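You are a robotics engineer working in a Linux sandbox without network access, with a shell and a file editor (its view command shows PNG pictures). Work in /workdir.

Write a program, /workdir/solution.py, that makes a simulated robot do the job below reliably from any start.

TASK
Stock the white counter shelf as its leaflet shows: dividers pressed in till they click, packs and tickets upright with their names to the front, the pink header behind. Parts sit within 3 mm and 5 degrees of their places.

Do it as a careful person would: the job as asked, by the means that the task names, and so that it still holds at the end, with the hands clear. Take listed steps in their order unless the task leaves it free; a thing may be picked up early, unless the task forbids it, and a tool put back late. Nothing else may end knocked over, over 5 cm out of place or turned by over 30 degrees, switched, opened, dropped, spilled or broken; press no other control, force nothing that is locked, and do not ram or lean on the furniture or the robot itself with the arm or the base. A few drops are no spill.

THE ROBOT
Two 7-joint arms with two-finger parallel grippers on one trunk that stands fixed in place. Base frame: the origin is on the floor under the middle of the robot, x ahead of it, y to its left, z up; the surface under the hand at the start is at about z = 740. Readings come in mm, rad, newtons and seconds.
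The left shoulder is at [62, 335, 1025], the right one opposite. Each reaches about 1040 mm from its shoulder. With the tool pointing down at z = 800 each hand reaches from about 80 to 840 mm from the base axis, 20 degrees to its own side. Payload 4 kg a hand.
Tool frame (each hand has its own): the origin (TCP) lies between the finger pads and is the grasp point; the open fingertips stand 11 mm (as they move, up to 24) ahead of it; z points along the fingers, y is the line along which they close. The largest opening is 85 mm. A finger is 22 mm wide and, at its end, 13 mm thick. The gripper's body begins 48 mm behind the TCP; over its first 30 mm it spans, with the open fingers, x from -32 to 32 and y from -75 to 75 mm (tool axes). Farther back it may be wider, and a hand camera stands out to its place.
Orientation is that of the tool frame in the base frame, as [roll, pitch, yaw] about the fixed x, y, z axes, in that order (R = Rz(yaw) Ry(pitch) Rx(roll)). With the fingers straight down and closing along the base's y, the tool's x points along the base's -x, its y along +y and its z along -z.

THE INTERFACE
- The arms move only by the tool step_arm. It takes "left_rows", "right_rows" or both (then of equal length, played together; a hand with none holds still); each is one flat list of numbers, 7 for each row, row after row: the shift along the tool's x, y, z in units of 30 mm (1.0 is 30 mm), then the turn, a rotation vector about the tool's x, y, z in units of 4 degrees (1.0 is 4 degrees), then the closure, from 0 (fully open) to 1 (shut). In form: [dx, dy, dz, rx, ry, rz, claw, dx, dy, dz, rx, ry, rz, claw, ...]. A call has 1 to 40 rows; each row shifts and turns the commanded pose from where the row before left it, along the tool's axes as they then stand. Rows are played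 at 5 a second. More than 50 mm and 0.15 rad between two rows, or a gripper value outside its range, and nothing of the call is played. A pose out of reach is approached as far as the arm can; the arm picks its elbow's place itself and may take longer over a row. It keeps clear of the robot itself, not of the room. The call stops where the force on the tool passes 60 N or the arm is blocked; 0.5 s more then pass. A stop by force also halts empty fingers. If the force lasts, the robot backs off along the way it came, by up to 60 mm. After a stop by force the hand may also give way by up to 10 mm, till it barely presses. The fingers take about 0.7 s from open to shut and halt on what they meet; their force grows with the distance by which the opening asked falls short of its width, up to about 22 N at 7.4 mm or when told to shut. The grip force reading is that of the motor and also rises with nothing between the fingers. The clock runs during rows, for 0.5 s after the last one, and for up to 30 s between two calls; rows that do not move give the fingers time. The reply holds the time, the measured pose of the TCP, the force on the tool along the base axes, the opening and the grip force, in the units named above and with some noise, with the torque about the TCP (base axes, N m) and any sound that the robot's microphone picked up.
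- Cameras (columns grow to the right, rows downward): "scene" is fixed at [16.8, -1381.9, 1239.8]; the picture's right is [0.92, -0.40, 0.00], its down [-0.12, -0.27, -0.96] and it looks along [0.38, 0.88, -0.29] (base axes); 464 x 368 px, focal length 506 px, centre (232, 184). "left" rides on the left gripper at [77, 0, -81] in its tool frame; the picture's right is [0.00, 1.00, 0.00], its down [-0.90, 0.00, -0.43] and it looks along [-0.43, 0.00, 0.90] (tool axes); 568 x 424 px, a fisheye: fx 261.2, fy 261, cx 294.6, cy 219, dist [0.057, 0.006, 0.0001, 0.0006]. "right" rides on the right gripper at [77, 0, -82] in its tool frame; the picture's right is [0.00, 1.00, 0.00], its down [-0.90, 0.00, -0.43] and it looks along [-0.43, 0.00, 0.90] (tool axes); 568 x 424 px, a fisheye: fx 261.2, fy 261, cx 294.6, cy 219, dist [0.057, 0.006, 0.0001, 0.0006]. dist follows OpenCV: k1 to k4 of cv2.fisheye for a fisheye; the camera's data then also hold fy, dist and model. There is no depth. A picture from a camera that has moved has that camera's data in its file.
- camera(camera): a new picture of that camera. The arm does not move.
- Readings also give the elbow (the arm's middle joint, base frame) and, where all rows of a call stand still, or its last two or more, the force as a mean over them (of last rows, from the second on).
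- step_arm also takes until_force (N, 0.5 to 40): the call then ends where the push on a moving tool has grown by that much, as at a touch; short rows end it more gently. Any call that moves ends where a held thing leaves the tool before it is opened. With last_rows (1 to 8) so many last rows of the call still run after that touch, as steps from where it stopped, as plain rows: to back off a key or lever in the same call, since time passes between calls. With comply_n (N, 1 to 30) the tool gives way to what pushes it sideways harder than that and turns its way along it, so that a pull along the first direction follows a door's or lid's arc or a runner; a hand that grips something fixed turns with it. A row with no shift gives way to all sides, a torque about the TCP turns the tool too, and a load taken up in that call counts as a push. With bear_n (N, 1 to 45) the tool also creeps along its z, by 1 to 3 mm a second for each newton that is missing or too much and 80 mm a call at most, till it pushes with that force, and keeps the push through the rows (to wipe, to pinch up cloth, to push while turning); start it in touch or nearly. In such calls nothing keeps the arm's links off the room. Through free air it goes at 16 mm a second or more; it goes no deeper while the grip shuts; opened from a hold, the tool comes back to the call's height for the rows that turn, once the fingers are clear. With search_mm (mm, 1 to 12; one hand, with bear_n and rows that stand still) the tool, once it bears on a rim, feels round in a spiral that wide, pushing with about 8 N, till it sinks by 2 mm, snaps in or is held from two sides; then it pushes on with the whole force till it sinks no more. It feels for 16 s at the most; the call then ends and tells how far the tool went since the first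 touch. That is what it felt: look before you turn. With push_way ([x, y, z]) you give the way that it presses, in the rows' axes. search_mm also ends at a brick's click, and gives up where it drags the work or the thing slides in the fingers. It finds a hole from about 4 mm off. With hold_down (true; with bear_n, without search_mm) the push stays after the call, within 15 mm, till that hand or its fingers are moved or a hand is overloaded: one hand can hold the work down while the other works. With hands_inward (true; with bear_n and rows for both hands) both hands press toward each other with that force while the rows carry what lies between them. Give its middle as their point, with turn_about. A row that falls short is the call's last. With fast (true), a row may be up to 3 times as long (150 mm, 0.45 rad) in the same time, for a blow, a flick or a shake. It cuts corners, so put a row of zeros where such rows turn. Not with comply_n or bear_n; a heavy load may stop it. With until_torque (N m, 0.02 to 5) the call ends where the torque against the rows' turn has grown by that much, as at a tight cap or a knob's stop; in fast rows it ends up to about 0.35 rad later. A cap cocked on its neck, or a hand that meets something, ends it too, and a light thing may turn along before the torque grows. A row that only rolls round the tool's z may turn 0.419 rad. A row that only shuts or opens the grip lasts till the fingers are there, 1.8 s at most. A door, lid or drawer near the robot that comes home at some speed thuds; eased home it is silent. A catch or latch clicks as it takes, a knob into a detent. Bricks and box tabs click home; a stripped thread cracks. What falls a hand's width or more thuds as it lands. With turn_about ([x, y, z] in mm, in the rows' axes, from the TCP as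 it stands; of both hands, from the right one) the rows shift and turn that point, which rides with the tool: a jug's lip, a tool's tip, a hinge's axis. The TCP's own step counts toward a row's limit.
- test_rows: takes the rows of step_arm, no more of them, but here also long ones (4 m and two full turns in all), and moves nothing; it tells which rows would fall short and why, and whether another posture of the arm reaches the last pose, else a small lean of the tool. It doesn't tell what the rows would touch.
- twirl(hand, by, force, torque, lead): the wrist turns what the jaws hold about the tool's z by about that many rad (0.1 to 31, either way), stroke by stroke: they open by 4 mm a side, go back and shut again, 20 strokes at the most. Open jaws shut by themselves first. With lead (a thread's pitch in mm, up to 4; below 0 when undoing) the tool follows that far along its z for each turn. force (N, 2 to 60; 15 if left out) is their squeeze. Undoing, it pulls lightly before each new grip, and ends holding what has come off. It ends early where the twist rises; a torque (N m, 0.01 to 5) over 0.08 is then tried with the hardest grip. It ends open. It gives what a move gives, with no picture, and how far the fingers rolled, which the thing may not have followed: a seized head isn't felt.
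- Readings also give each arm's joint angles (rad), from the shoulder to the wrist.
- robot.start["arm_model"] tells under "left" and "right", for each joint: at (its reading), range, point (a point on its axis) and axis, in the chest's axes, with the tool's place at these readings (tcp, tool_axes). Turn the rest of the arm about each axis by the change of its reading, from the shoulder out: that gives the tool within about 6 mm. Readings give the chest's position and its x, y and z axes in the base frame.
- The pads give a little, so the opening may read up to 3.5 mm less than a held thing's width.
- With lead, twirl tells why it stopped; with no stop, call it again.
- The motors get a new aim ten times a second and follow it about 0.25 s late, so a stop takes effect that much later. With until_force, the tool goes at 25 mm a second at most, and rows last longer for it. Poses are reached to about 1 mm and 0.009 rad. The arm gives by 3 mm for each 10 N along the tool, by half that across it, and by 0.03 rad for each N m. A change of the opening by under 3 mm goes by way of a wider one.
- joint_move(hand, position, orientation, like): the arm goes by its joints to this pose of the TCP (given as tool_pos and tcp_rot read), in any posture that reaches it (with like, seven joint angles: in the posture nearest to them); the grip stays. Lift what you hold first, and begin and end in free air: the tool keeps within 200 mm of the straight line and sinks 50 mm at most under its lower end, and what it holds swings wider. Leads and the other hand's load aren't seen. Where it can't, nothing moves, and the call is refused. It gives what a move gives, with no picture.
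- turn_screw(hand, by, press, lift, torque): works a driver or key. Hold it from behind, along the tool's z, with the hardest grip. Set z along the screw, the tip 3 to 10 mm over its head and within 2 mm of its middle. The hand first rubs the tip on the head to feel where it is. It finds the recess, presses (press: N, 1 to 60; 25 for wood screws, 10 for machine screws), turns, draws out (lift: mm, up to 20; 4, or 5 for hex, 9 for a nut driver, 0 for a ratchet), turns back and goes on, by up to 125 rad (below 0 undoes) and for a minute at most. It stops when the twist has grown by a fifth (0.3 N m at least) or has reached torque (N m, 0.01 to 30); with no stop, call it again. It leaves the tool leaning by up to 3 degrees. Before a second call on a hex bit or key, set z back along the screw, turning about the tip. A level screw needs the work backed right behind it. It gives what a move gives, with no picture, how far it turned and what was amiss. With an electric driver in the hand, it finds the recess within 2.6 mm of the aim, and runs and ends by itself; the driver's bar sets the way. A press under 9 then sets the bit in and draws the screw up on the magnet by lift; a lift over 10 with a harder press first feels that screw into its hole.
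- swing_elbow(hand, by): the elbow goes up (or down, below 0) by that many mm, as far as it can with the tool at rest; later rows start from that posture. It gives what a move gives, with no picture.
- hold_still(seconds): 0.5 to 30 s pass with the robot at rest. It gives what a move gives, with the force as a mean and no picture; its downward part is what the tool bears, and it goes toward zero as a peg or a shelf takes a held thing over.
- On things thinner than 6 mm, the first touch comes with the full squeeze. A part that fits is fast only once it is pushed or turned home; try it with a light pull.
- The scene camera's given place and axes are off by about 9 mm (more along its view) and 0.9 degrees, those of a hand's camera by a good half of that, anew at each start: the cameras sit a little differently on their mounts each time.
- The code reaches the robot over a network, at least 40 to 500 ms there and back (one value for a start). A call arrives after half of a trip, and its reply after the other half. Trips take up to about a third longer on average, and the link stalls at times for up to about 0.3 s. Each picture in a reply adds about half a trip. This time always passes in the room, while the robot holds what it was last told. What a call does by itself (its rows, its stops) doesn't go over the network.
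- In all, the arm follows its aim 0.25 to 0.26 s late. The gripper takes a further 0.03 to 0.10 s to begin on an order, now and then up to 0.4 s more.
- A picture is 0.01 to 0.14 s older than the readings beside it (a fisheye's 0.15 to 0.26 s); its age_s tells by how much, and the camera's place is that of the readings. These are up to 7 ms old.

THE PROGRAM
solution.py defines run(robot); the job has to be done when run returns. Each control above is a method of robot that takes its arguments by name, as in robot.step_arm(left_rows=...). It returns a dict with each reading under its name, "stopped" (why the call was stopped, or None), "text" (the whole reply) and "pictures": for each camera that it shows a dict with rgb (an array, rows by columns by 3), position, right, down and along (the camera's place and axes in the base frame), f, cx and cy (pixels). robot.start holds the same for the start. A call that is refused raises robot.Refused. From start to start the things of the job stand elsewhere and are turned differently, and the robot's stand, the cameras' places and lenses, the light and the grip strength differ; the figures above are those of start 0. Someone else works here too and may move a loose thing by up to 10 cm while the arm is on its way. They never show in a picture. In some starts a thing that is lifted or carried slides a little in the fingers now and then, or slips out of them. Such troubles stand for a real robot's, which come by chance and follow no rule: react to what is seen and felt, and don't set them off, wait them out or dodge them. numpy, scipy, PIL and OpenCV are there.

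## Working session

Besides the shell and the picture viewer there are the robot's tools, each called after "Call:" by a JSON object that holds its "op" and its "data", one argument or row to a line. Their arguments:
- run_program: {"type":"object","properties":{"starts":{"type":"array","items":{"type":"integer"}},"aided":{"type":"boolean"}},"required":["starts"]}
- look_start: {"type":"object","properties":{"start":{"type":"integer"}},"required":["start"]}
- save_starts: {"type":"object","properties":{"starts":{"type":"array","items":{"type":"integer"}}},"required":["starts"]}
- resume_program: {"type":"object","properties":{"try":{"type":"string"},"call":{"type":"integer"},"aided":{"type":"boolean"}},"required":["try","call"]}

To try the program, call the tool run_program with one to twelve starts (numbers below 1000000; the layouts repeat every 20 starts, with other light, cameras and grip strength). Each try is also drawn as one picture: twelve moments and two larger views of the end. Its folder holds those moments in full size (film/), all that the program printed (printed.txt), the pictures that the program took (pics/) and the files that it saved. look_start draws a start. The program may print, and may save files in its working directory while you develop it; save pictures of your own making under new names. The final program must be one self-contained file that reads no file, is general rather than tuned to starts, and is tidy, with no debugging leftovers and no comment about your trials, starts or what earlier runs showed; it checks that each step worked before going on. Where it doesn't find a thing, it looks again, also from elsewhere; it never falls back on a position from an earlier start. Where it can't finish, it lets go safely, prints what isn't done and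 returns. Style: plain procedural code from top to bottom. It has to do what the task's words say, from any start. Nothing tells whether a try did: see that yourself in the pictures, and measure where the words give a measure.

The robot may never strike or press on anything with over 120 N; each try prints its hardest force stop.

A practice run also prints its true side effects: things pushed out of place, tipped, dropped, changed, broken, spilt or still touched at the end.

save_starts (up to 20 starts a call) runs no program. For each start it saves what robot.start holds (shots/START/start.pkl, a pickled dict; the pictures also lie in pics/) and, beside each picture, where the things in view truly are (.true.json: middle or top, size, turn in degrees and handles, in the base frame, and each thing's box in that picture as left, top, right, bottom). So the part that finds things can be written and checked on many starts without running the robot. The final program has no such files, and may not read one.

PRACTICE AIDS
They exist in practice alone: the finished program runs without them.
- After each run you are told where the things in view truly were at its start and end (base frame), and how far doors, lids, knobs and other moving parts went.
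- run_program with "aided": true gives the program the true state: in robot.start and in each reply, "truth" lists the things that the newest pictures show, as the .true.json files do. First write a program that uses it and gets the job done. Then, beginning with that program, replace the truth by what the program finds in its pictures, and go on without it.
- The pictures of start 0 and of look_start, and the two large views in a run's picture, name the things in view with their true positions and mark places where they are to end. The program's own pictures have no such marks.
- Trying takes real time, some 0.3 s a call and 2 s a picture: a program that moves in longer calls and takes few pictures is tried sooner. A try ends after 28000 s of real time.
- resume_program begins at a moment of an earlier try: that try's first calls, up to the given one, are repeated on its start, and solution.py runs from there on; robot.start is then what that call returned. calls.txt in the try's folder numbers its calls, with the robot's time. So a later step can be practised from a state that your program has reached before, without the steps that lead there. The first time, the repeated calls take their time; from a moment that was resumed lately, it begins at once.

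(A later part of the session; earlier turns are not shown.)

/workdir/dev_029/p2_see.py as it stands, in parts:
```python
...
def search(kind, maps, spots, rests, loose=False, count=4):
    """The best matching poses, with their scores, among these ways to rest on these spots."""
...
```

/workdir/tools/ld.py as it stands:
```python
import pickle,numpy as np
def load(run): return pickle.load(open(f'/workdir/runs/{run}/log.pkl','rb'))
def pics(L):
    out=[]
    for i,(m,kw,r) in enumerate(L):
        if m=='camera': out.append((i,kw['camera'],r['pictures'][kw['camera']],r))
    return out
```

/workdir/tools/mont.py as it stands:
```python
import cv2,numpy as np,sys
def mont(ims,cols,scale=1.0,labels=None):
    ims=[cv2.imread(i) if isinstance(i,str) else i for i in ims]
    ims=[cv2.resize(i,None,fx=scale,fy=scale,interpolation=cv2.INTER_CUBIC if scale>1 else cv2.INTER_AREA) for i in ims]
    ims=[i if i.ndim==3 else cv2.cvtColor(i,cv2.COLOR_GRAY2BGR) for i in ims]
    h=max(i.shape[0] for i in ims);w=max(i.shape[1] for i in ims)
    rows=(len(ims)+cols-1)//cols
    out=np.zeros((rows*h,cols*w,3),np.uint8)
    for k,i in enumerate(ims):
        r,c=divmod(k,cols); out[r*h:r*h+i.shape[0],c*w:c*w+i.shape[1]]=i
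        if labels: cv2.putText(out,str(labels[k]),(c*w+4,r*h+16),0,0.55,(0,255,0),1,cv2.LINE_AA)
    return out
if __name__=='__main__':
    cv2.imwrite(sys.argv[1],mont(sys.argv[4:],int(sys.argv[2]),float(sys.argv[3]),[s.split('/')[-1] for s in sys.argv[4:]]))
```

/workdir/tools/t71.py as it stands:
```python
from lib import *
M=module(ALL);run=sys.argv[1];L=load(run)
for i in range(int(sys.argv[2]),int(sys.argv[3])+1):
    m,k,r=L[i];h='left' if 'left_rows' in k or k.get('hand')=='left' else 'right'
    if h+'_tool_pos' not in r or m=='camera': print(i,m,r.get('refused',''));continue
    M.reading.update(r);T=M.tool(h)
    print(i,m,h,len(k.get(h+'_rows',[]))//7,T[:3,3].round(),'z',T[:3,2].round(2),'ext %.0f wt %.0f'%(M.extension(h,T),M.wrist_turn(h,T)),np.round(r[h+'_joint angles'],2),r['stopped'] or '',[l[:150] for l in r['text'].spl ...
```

```bash
cd /workdir/tools && OMP_NUM_THREADS=1 python t71.py 030_start0 503 515 | cut -c1-220; OMP_NUM_THREADS=1 python t71.py 030_start0 646 657 | cut -c1-220; cd ..; for f in 021_start0 022_start5 024_start60 024_start66 025_start76 025_start77 025_start79 028_start99 029_start16 029_start8; do echo == $f; grep -B2 -A2 "heard: pop" runs/$f/notes.txt | cut -c1-170; done
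```

```text
503 step_arm right 3 [401. -47. 878.] z [-0.    0.71 -0.71] ext 354 wt -41 [-0.03  0.57 -0.29  2.17 -1.25  0.65  0.9 ]  []
504 step_arm right 2 [401. -49. 876.] z [ 0.    0.7  -0.71] ext 353 wt -41 [-0.03  0.57 -0.29  2.17 -1.25  0.64  0.91]  []
505 step_arm left 2 [445. -12. 860.] z [-0.   -0.71 -0.71] ext 408 wt -138 [-0.33  0.97 -1.02  1.97  0.16  0.24  2.69]  []
506 step_arm left 11 [447.  45. 914.] z [-0.   -0.71 -0.71] ext 407 wt -143 [-0.55  0.9  -1.18  1.97  0.15  0.43  2.71]  []
507 step_arm left 13 [446. 145. 955.] z [ 0. -0. -1.] ext 491 wt -154 [-0.11  0.5  -0.83  1.68  0.4   1.13  2.32]  []
508 step_arm left 18 [ 409.  480. 1020.] z [-0.01  0.   -1.  ] ext 486 wt -138 [-0.82  0.25 -0.52  1.7   0.13  1.24  2.28]  []
509 joint_move left 0 [ 410.  480. 1020.] z [ 0.   -0.01 -1.  ] ext 485 wt -138 [-0.37  0.2   0.05  1.72 -0.01  1.22  2.43]  []
510 step_arm left 3 [ 410.  480. 1020.] z [-0.    0.01 -1.  ] ext 485 wt -138 [-0.37  0.2   0.04  1.72 -0.    1.22  2.42]  []
511 step_arm left 3 [ 410.  480. 1020.] z [ 0. -0. -1.] ext 485 wt -138 [-0.38  0.2   0.04  1.72 -0.01  1.22  2.43]  []
512 step_arm right 16 [401. -47. 877.] z [-0. -0. -1.] ext 474 wt -41 [ 0.9   0.52  0.3   1.78 -0.19  0.88 -0.52]  ['heard: pop']
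513 step_arm right 40 [377. -47. 854.] z [-0.  0. -1.] ext 449 wt 44 [ 0.63  0.52 -0.14  1.86  0.09  0.77  0.69]  []
514 step_arm right 12 [372. -19. 840.] z [-0.  0. -1.] ext 459 wt 42 [ 0.68  0.57 -0.14  1.82  0.11  0.75  0.64]  []
515 step_arm right 6 [375. -18. 828.] z [-0.  0. -1.] ext 459 wt 41 [ 0.69  0.6  -0.13  1.82  0.11  0.72  0.64]  []
646 step_arm right 12 [443. 250. 814.] z [ 0.  0. -1.] ext 704 wt 28 [ 1.    1.17  0.04  0.62 -0.04  1.36  0.5 ]  []
647 step_arm right 2 [443. 250. 815.] z [ 0. -0. -1.] ext 706 wt 28 [ 1.    1.18  0.04  0.6  -0.04  1.37  0.5 ]  []
648 step_arm right 40 [ 361. -200.  859.] z [-0.  0. -1.] ext 360 wt 22 [ 0.58  0.34  0.22  2.16 -0.12  0.65  0.53]  []
649 step_arm right 40 [ 391. -272.  862.] z [ 0.  0. -1.] ext 364 wt -104 [ 0.82  0.44  0.87  2.16 -0.5   0.75 -1.24]  []
650 step_arm right 4 [ 394. -272.  865.] z [ 0.  0. -1.] ext 368 wt -104 [ 0.82  0.44  0.88  2.15 -0.5   0.76 -1.24]  []
651 step_arm right 3 [ 393. -272.  866.] z [-0.01 -0.   -1.  ] ext 371 wt -104 [ 0.83  0.44  0.88  2.14 -0.49  0.78 -1.26]  []
652 step_arm right 17 [ 465. -277.  866.] z [ 0.  0. -1.] ext 433 wt -101 [ 0.7   0.56  0.82  1.93 -0.54  0.88 -1.22]  ['heard: pop']
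653 step_arm right 8 [ 466. -274.  848.] z [ 0.  0. -1.] ext 429 wt -102 [ 0.68  0.6   0.8   1.94 -0.58  0.84 -1.2 ]  []
654 step_arm right 3 [ 465. -276.  848.] z [ 0.  0. -1.] ext 428 wt -101 [ 0.68  0.6   0.79  1.95 -0.57  0.84 -1.19]  []
655 step_arm right 22 [ 464. -275.  840.] z [ 0.  0. -1.] ext 424 wt -101 [ 0.67  0.61  0.78  1.96 -0.59  0.82 -1.18] stopped in row 10 (right hand): the force on the tool changed by as much as was asked; the commanded p
656 step_arm right 14 [ 465. -276.  840.] z [ 0.  0. -1.] ext 425 wt -101 [ 0.66  0.61  0.78  1.96 -0.59  0.82 -1.18] stopped in row 3 (right hand): the force on the tool changed by as much as was asked; the commanded po
657 step_arm right 2 [ 465. -276.  840.] z [ 0.  0. -1.] ext 425 wt -101 [ 0.66  0.61  0.78  1.96 -0.59  0.82 -1.18]  []
== 021_start0
[477] PRACTICE SKEW yellow pack 3.0
[477] route yellow pack [377.67, -383.32] 40.0 46.0 46.0
[485]    >>  ['heard: pop']
[488] set down True [-0.32, 0.56, 5.3] T[-4.0, 0.3, 0.2] y0 t0
[495] pushed yellow pack False [-0.77, -0.91, 1.3] T[-4.3, -0.7, 0.2] y0 t0
== 022_start5
[257] PRACTICE SKEW yellow pack -3.0
[257] route yellow pack [488.24, -360.09] 40.0 46.0 46.0
[261]    >>  ['heard: pop']
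[268] set down True [-0.22, 0.19, -0.0] T[4.4, 0.4, 0.2] y1 t0
[274]    >>  ['heard: snap']
--
[288] PRACTICE SKEW blue pack -3.0
[288] route blue pack [488.24, -345.24] 40.0 40.0 40.0
[294]    >> stopped in row 16 (right hand): the force on the tool changed by as much as was asked; the ['heard: pop']
[295] set down True [0.5, 0.01, 0.3] T[4.3, 0.1, 0.2] y-0 t0
[302] pushed blue pack False [0.28, -0.28, 0.32] T[3.5, 0.2, 0.2] y-0 t0
== 024_start60
[126] mouth divider 0 0 -0.2 [-0.7, -1.27, -0.24] [1.4, 3.1, -1.5] T[-95.7, 0.6, 0.0] y0 t0
[126]   then -0.2 [-0.7, -1.27, -0.24] T[-95.7, 0.6, 0.0] y0 t0
[127]    >>  ['heard: pop']
[131]    >> stopped in row 20 (right hand): the force on the tool changed by as much as was asked; the ['heard: snap']
[131] pressed 4 -0.08 True T[-95.7, 0.6, 0.0] y0 t0
== 024_start66
[99] mouth divider 0 0 0.5 [0.27, -1.55, 0.5] [0.1, -0.6, -0.2] T[0.2, -1.1, 0.0] y0 t0
[99]   then 0.5 [0.27, -1.55, 0.5] T[0.2, -1.1, 0.0] y0 t0
[100]    >>  ['heard: pop']
[104]    >> stopped in row 20 (right hand): the force on the tool changed by as much as was asked; the ['heard: snap']
[104] pressed 4 -0.08 True T[0.2, -1.1, 0.0] y0 t0
--
[199] route yellow pack [479.16, 104.08] 40.0 40.0 40.0
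[205] set down True [-0.51, 0.19, 0.2] T[0.0, 0.0, 0.2] y0 t0
[210]    >>  ['heard: pop']
[211] pushed yellow pack False [-0.82, -0.61, 0.04] T[-0.8, -0.9, 0.2] y0 t0
[216] shelf check [0.04, 0.15] 0.0 0.94
== 025_start76
[133] mouth divider 0 0 0.1 [-0.62, -0.52, 0.1] [-0.2, 0.5, 0.7] T[0.7, 0.6, 0.0] y-0 t0
[133]   then 0.1 [-0.62, -0.52, 0.1] T[0.7, 0.6, 0.0] y-0 t0
[134]    >>  ['heard: pop']
[138]    >> stopped in row 20 (right hand): the force on the tool changed by as much as was asked; the ['heard: snap']
[138] pressed 4 -0.18 True T[0.7, 0.6, 0.0] y-0 t0
== 025_start77
[161]    >>  ['heard: snap']
[161]   then 0.1 [0.58, -1.83, 0.1] T[-96.3, 0.6, 0.0] y-0 t0
[162]    >>  ['heard: pop']
[166]    >> stopped in row 20 (right hand): the force on the tool changed by as much as was asked; the ['heard: snap']
[166] pressed 4 0.02 True T[-96.3, 0.6, 0.0] y-0 t0
== 025_start79
[81] mouth divider 0 0 -0.1 [-0.85, -1.79, -0.1] [1.2, 0.7, -1.9] T[-0.3, -0.3, 0.0] y-0 t0
[81]   then -0.1 [-0.85, -1.79, -0.1] T[-0.3, -0.3, 0.0] y-0 t0
[82]    >>  ['heard: pop']
[86]    >> stopped in row 19 (right hand): the force on the tool changed by as much as was asked; the ['heard: snap']
[86] pressed 4 -0.18 True T[-1.3, -0.2, 0.0] y-0 t0
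== 028_start99
[187] closed white pack left [0.48, 0.06, 0.21] 71.5 [-0.2, 0.6, 0.5]
[187] route white pack [366.14, -55.97] 49.54 78.0 78.0
[188]    >>  ['heard: pop']
[193] meeting [420.0, -20.0, 890.0] 0 [18.0, 0.0, 38.0] -133.83 -37.22
[200] closed white pack right [-1.14, -1.81, 4.6] 0.0 [2.4, -9.8, 6.5]
== 029_start16
[695] match yellow pack True [476.14, -9.64, 795.9] -82.16 0.6 0.89 0.85 [1.97, 1.55, 2.05, 1.51, 1.58, 1.78, 2.07, 3.48]
[695] again yellow pack [476.09, -9.51, 795.75] -82.12 0.0 0.85 T[0.6, 0.8, 0.2] y0 t0
[700]    >>  ['heard: pop']
[700] dragged yellow pack [-7.37, 9.47, 0.0] [0.01, 0.61, -0.08] [-7.2, 9.4, 0.0] [-0.1, -1.8, 3.2] NOW [471.0, -2.0, 796.0] yaw -82.0 tilt 0
[710] neighbours []
== 029_start8
[130] mouth divider 0 0 0.2 [-0.4, -1.26, 0.2] [1.2, -0.8, -1.1] T[0.7, 0.4, 0.0] y-0 t0
[130]   then 0.2 [-0.4, -1.26, 0.2] T[0.7, 0.4, 0.0] y-0 t0
[131]    >>  ['heard: pop']
[135]    >> stopped in row 19 (right hand): the force on the tool changed by as much as was asked; the ['heard: snap']
[135] pressed 4 -0.18 True T[0.7, 0.4, 0.0] y-0 t0
```

```bash
cd /workdir && python - <<'E'
import glob,re
for f in sorted(glob.glob('runs/02[4-9]_*/notes.txt')+glob.glob('runs/030_*/notes.txt')):
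    L=open(f).read().split('\n'); n=0
    for i,l in enumerate(L):
        m=re.search(r'set down True \[([-\d.]+), ([-\d.]+), ([-\d.]+)\] (.*)',l)
        if m and 'pushed' in ''.join(L[i+1:i+3]):
            n+=1
            if abs(float(m.group(3)))>2.0:
                print(f[5:18], n, l[:80], '|', L[i+1][:100])
E
```

```text
024_start60/n 2 [183] set down True [-0.04, -0.01, 3.1] T[-0.5, -0.3, 0.2] y0 t0 | [190] pushed black pack False [0.89, -0.62, 0.14] T[0.2, -1.2, 0.2] y0 t0
024_start60/n 6 [301] set down True [-0.54, 0.61, 6.0] T[1.3, 0.9, 0.2] y-1 t0 | [308] pushed yellow pack False [-0.28, 0.12, 0.34] T[0.0, -0.1, 0.2] y-1 t0
024_start61/n 4 [224] set down True [-0.49, -0.22, 3.8] T[-0.9, -0.3, 0.2] y-0 t1 | [231] pushed blue pack False [-0.32, -0.65, -0.36] T[-0.9, -1.3, 0.2] y-0 t0
024_start61/n 5 [251] set down True [-0.22, 0.3, 4.1] T[-1.2, 0.7, 0.2] y-0 t0 | [258] pushed blue pack False [0.05, 0.05, 0.56] T[-1.2, -0.3, 0.2] y-0 t0
024_start65/n 1 [152] set down True [-0.6, 0.03, 11.2] T[-0.2, -0.0, 0.2] y-1 t0 | [159] pushed white pack False [0.24, -0.14, -0.06] T[0.1, -0.0, 0.2] y0 t0
024_start67/n 3 [218] set down True [-0.47, -0.02, 7.8] T[-1.3, -0.2, 0.2] y-1 t1 | [225] pushed black pack False [-0.58, 0.62, -0.48] T[-1.2, 0.8, 0.2] y0 t0
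025_start71/n 4 [287] set down True [0.14, -0.96, 6.3] T[-0.9, -1.1, 0.2] y-0 t0 | [294] pushed blue pack False [1.54, 0.01, 0.12] T[-1.8, -0.1, 0.2] y-0 t0
025_start71/n 7 [380] set down True [-0.29, -0.44, 3.8] T[-0.2, -0.7, 0.2] y-0 t0 | [386] pushed black pack False [0.67, 0.02, -0.16] T[-0.1, 0.3, 0.2] y-0 t0
025_start73/n 1 [191] set down True [0.45, -0.82, 4.0] T[0.6, -1.3, 0.2] y0 t0 | [197] pushed white pack False [0.85, -0.39, 0.82] T[-0.8, -0.4, 0.2] y0 t0
025_start73/n 4 [269] set down True [-1.0, 0.16, 7.4] T[0.4, 0.2, 0.2] y0 t1 | [276] pushed yellow pack False [0.08, -0.15, 0.02] T[1.1, -0.7, 0.2] y0 t0
025_start73/n 8 [408] set down True [0.33, 0.24, 5.5] T[0.2, 0.3, 0.2] y0 t1 | [414] pushed black pack False [0.3, -0.82, -1.18] T[-0.1, -0.7, 0.2] y0 t0
025_start76/n 7 [377] set down True [0.12, -0.58, 3.5] T[2.2, -0.7, 0.2] y-0 t1 | [384] pushed black pack False [-0.09, -0.75, -0.76] T[2.2, -0.7, 0.2] y-0 t0
025_start79/n 4 [283] set down True [-0.44, 0.19, 2.9] T[-0.8, -0.2, 0.2] y-0 t0 | [289] pushed yellow pack False [-0.67, -0.51, 0.0] T[-1.4, -0.2, 0.2] y1 t0
025_start79/n 5 [312] set down True [-0.67, -0.27, 10.6] T[-0.3, -1.3, 0.2] y-0 t1 | [318] pushed yellow pack False [0.15, -0.57, -0.14] T[0.2, -1.3, 0.2] y-0 t0
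027_start98/n 5 [292] set down True [-0.35, -0.47, 2.4] T[-0.6, -0.3, 0.2] y1 t0 | [298] pushed blue pack False [0.99, -0.18, 1.1] T[0.4, 0.7, 0.2] y-0 t0
027_start99/n 8 [383] set down True [0.2, 0.11, 6.3] T[0.9, 0.7, 0.2] y-0 t0 | [390] pushed white pack False [-0.06, 0.01, -0.06] T[1.3, -0.3, 0.2] y-0 t0
028_start4/no 1 [253] set down True [-1.03, 0.03, 3.9] T[-1.5, 0.0, 0.2] y0 t0 | [260] pushed black pack False [0.68, 0.07, -0.2] T[-1.5, 0.0, 0.2] y0 t0
028_start4/no 2 [304] set down True [-0.25, 0.19, -11.7] T[-0.4, -0.2, 0.2] y0 t0 | [311] pushed blue pack False [0.3, -0.34, 0.48] T[-0.4, -0.2, 0.2] y0 t0
028_start4/no 4 [442] set down True [0.15, 0.52, 8.2] T[0.6, 0.5, 0.2] y0 t1 | [449] pushed white pack False [-0.14, -0.18, -0.28] T[0.5, -0.5, 0.2] y0 t0
028_start4/no 6 [597] set down True [0.63, 0.39, 6.1] T[1.1, 0.4, 0.2] y-1 t0 | [603] pushed black pack False [-0.51, -0.84, -0.66] T[2.1, -1.6, 0.2] y0 t0
028_start4/no 8 [915] set down True [0.48, 0.55, 4.2] T[0.9, 0.0, 0.2] y0 t0 | [921] pushed yellow pack False [-0.3, -0.83, 0.24] T[0.8, -1.0, 0.2] y0 t0
028_start7/no 3 [511] set down True [0.59, -0.07, -12.0] T[1.7, 0.2, 0.2] y-0 t0 | [517] pushed blue pack False [-0.43, -0.61, 0.58] T[0.8, -0.8, 0.2] y1 t0
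028_start93/n 2 [348] set down True [-0.5, 0.06, -11.9] T[0.4, 0.2, 0.2] y0 t0 | [354] pushed yellow pack False [-0.18, -0.44, 0.2] T[0.1, -0.8, 0.2] y-1 t0
028_start99/n 4 [539] set down True [0.17, -0.65, -12.2] T[0.2, -1.1, 0.2] y1 t0 | [545] pushed yellow pack False [-0.53, -0.28, -0.16] T[0.7, -0.1, 0.2] y-0 t0
029_start13/n 4 [482] set down True [0.16, 0.22, -12.0] T[0.4, 0.2, 0.2] y0 t0 | [489] pushed yellow pack False [-1.03, 0.37, 0.34] T[0.0, 0.2, 0.2] y0 t0
029_start19/n 4 [449] set down True [0.18, 0.46, -12.0] T[1.0, 0.7, 0.2] y-0 t0 | [456] pushed yellow pack False [0.82, -0.86, -0.8] T[1.4, -0.3, 0.2] y-0 t0
029_start4/no 1 [319] set down True [-0.5, 0.06, 5.5] T[-0.7, 0.1, 0.2] y-1 t0 | [325] pushed white pack False [0.35, -0.83, 0.02] T[0.2, -0.9, 0.2] y-1 t0
029_start4/no 4 [571] set down True [-0.1, 0.62, -11.9] T[-0.4, 0.5, 0.2] y0 t0 | [578] pushed blue pack False [0.33, 0.52, 0.46] T[-0.5, 0.5, 0.2] y-1 t0
029_start4/no 5 [600] set down True [-0.29, 0.58, 5.69] T[-2.1, 0.6, 0.2] y0 t2 | [607] pushed blue pack False [0.53, 0.01, 0.44] T[-2.1, -0.4, 0.2] y0 t0
029_start4/no 7 [758] set down True [-0.53, -0.35, 6.8] T[0.6, -0.5, 0.2] y0 t0 | [765] pushed black pack False [0.69, 0.17, 0.46] T[0.5, 0.5, 0.2] y-1 t0
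029_start7/no 4 [515] set down True [-0.27, 0.32, -11.9] T[0.5, 0.3, 0.2] y-0 t0 | [521] pushed blue pack False [-0.08, -0.53, -1.06] T[0.5, -0.7, 0.2] y-0 t0
029_start8/no 3 [221] set down True [-1.01, 0.03, 5.5] T[-1.5, 0.6, 0.2] y-0 t0 | [228] pushed blue pack False [-0.29, -0.68, -0.56] T[-1.7, -0.4, 0.2] y-0 t0
029_start8/no 5 [343] set down True [1.01, 0.81, 9.5] T[1.9, 1.2, 0.2] y-0 t1 | [350] pushed yellow pack False [0.24, 0.07, 0.52] T[1.7, 0.2, 0.2] y-0 t0
030_start0/no 1 [199] set down True [0.03, -0.05, 13.0] T[0.4, 0.2, 0.2] y-0 t1 | [205] pushed white pack False [-1.0, -0.44, -0.78] T[0.1, -0.8, 0.2] y-0 t0
030_start0/no 7 [656] set down True [0.2, -0.6, 5.42] T[-1.2, -0.5, 2.2] y-0 t4 | [663] pushed black pack False [0.11, 0.05, 0.84] T[-3.5, -0.6, 0.2] y-0 t0
030_start0/no 8 [727] set down True [-0.03, -0.15, 5.96] T[-0.3, 0.2, 3.2] y0 t6 | [734] pushed black pack False [-0.78, 0.01, -0.72] T[-2.6, 0.0, 0.2] y0 t0
030_start3/no 7 [409] set down True [0.13, 0.12, 4.4] T[-1.3, 0.1, 0.2] y-0 t1 | [416] pushed black pack False [0.01, 0.51, 0.22] T[-2.1, 0.1, 0.2] y-0 t0
030_start3/no 9 [504] set down True [0.11, 0.49, 5.6] T[-0.0, 0.5, 0.2] y-0 t0 | [511] pushed white pack False [-0.4, -0.22, -0.88] T[0.1, -0.5, 0.2] y-0 t0
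```

```bash
cd /workdir/tools && cat t71.py; sed -n 1,80p lib.py
```

```text
from lib import *
M=module(ALL);run=sys.argv[1];L=load(run)
for i in range(int(sys.argv[2]),int(sys.argv[3])+1):
    m,k,r=L[i];h='left' if 'left_rows' in k or k.get('hand')=='left' else 'right'
    if h+'_tool_pos' not in r or m=='camera': print(i,m,r.get('refused',''));continue
    M.reading.update(r);T=M.tool(h)
    print(i,m,h,len(k.get(h+'_rows',[]))//7,T[:3,3].round(),'z',T[:3,2].round(2),'ext %.0f wt %.0f'%(M.extension(h,T),M.wrist_turn(h,T)),np.round(r[h+'_joint angles'],2),r['stopped'] or '',[l[:150] for l in r['text'].split('\n') if not l.startswith(('t:','left','right','chest','taken','stops so'))])
import sys,types,pickle,os
sys.path.insert(0,'/workdir/tools')
from ld import *
from mont import mont
import cv2
def module(parts=('p1_base','p2_see')):
    M=types.ModuleType('M'); src='\n\n'.join(open(f'/workdir/dev/{p}.py').read() for p in parts)
    open('/tmp/M.py','w').write(src); exec(compile(src,'/tmp/M.py','exec'),M.__dict__); M.note=lambda *a:None; M.truth_error=M.truth_now=lambda *a:''; return M
class Fake:
    def __init__(s,r): s.r=r
    def camera(s,camera): return s.r
def views_of(M,L):
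    V=[]
    M.wood_tone.clear()
    for h in M.HANDS: M.mount[h]=np.eye(4)
    for i,(m,kw,r) in enumerate(L):
        if 'right_tool_pos' in r: M.reading.clear(); M.reading.update(r)
        if m=='camera' and kw['camera']!='scene':
            M.robot=Fake(r); v=M.look(kw['camera']); v['i']=i; v['truth']=r.get('truth'); V.append(v)
    return V
def all_truth(L):
    d={}
    for m,kw,r in L:
        for t in r.get('truth',[]): d[(t['name'],tuple(t['centre']))]=t
    return list(d.values())
def draw(M,v,pts,scale=1.5,col=(0,0,255),im=None,r=.9):
    if im is None: im=cv2.resize(v['picture']['rgb'][...,::-1],None,fx=scale,fy=scale,interpolation=cv2.INTER_CUBIC)
    for p in (M.project(v,pts) if pts.shape[1]==3 else pts):
        if abs(p).max()<3000: cv2.circle(im,tuple(np.round(((p+.5)*scale-.5)*16).astype(int).tolist()),int(r*16),col,-1,cv2.LINE_AA,4)
    return im
SURVEY=['008_start%d'%s for s in(14,15,22,33,39,45,48,52)]
np.set_printoptions(suppress=True,linewidth=200,precision=3)
ALL=('p1_base','p2_see','p3_room','p4_find','p5_job')
def tpart(M,t):
    n=t['name'];k=[k for k in('pack','divider','ticket','header') if k in n]
    if not k: return None
    k=k[0];c=n.split()[0] if k!='divider' else 'black'
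    z=t['centre'][2]-(.25 if k=='pack' else 0)
    return dict(kind=k,colour=c,pose=M.shift(t['centre'][0],t['centre'][1],z)@M.turn('z',t['yaw']),place=None,hand=None)
def scene(M,run,upto=64):
    """survey views, calibrated; the shelf pose; true parts"""
    L=load(run)
    if run.startswith('008'): upto=len(L)
    V=views_of(M,L[:upto]); f=f'/workdir/runs/{run}/cal.pkl'
    if not os.path.exists(f):
        t=[t for t in L[0][2]['truth'] if 'shelf' in t['name']][0]
        S=M.shift(*t['centre'][:2],740)@M.turn('z',t['yaw'])@M.shift(y=2)
        for h,n in(('left',3),('right',5)):
            vs=[v for v in V[2:] if v['hand']==h][:n]
            for _ in range(2): S,q=M.fit_shelf(vs,S,calibrate=True)
        pickle.dump((S,dict(M.mount)),open(f,'wb'))
    S,mt=pickle.load(open(f,'rb'));M.mount.update(mt)
    for v in V: v.pop('clear',None)
    P=[p for p in (tpart(M,t) for t in all_truth(L[:upto])) if p]
    return V,S,P
RUNS=SURVEY+['014_start%d'%s for s in(7,6,3,1)]
def state(M,run):
    """views, calibrated mounts from the notes, shelf"""
    import re,ast
    L=load(run);V=views_of(M,L)
    for line in open(f'/workdir/runs/{run}/notes.txt'):
        m=re.match(r'\[\d+\] shelf (left|right) (\[.*?\]) (\S+) (\S+) (\[.*?\]) (\[.*?\])',line)
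        if m and float(m[4])>.74:
            T=M.twist(np.r_[ast.literal_eval(m[5]),np.array(ast.literal_eval(m[6]))/1000]);M.mount[m[1]]=T
            S=M.shift(*ast.literal_eval(m[2]),740)@M.turn('z',float(m[3]))
    M.mount['left']=np.eye(4)
    for v in V: v.pop('clear',None)
    for _ in range(2): M.leftq=M.fit_shelf(V[2:5],S,calibrate=True,doubt=0.5)[1]
    for v in V: v.pop('clear',None)
    M.shelf['pose']=S;M.fixtures[1:]=M.shelf,M.find_leaflet(V[:10])
    return L,V,S
def crop(M,v,pose,kind,scale=3,half=(75,55),outline=True,extra=None):
    c=M.project(v,pose[None,:3,3])[0]
    pts,_=M.outline(kind,M.apply(M.inv(pose),M.eye(v)[:3,3]),4)
    im=draw(M,v,M.apply(pose,pts) if outline else np.zeros((0,3)),scale=scale,r=.8)
    if extra is not None: im=cv2.resize((255*extra).astype(np.uint8),im.shape[1::-1])[...,None].repeat(3,2)
    im=cv2.copyMakeBorder(im,600,600,600,600,0);x,y=(c*scale+600).astype(int);a,b=int(half[0]*scale),int(half[1]*scale)
    return im[y-b:y+b,x-a:x+a]
def world(M,run):
    """the surveyed world of a run, without pictures"""
```

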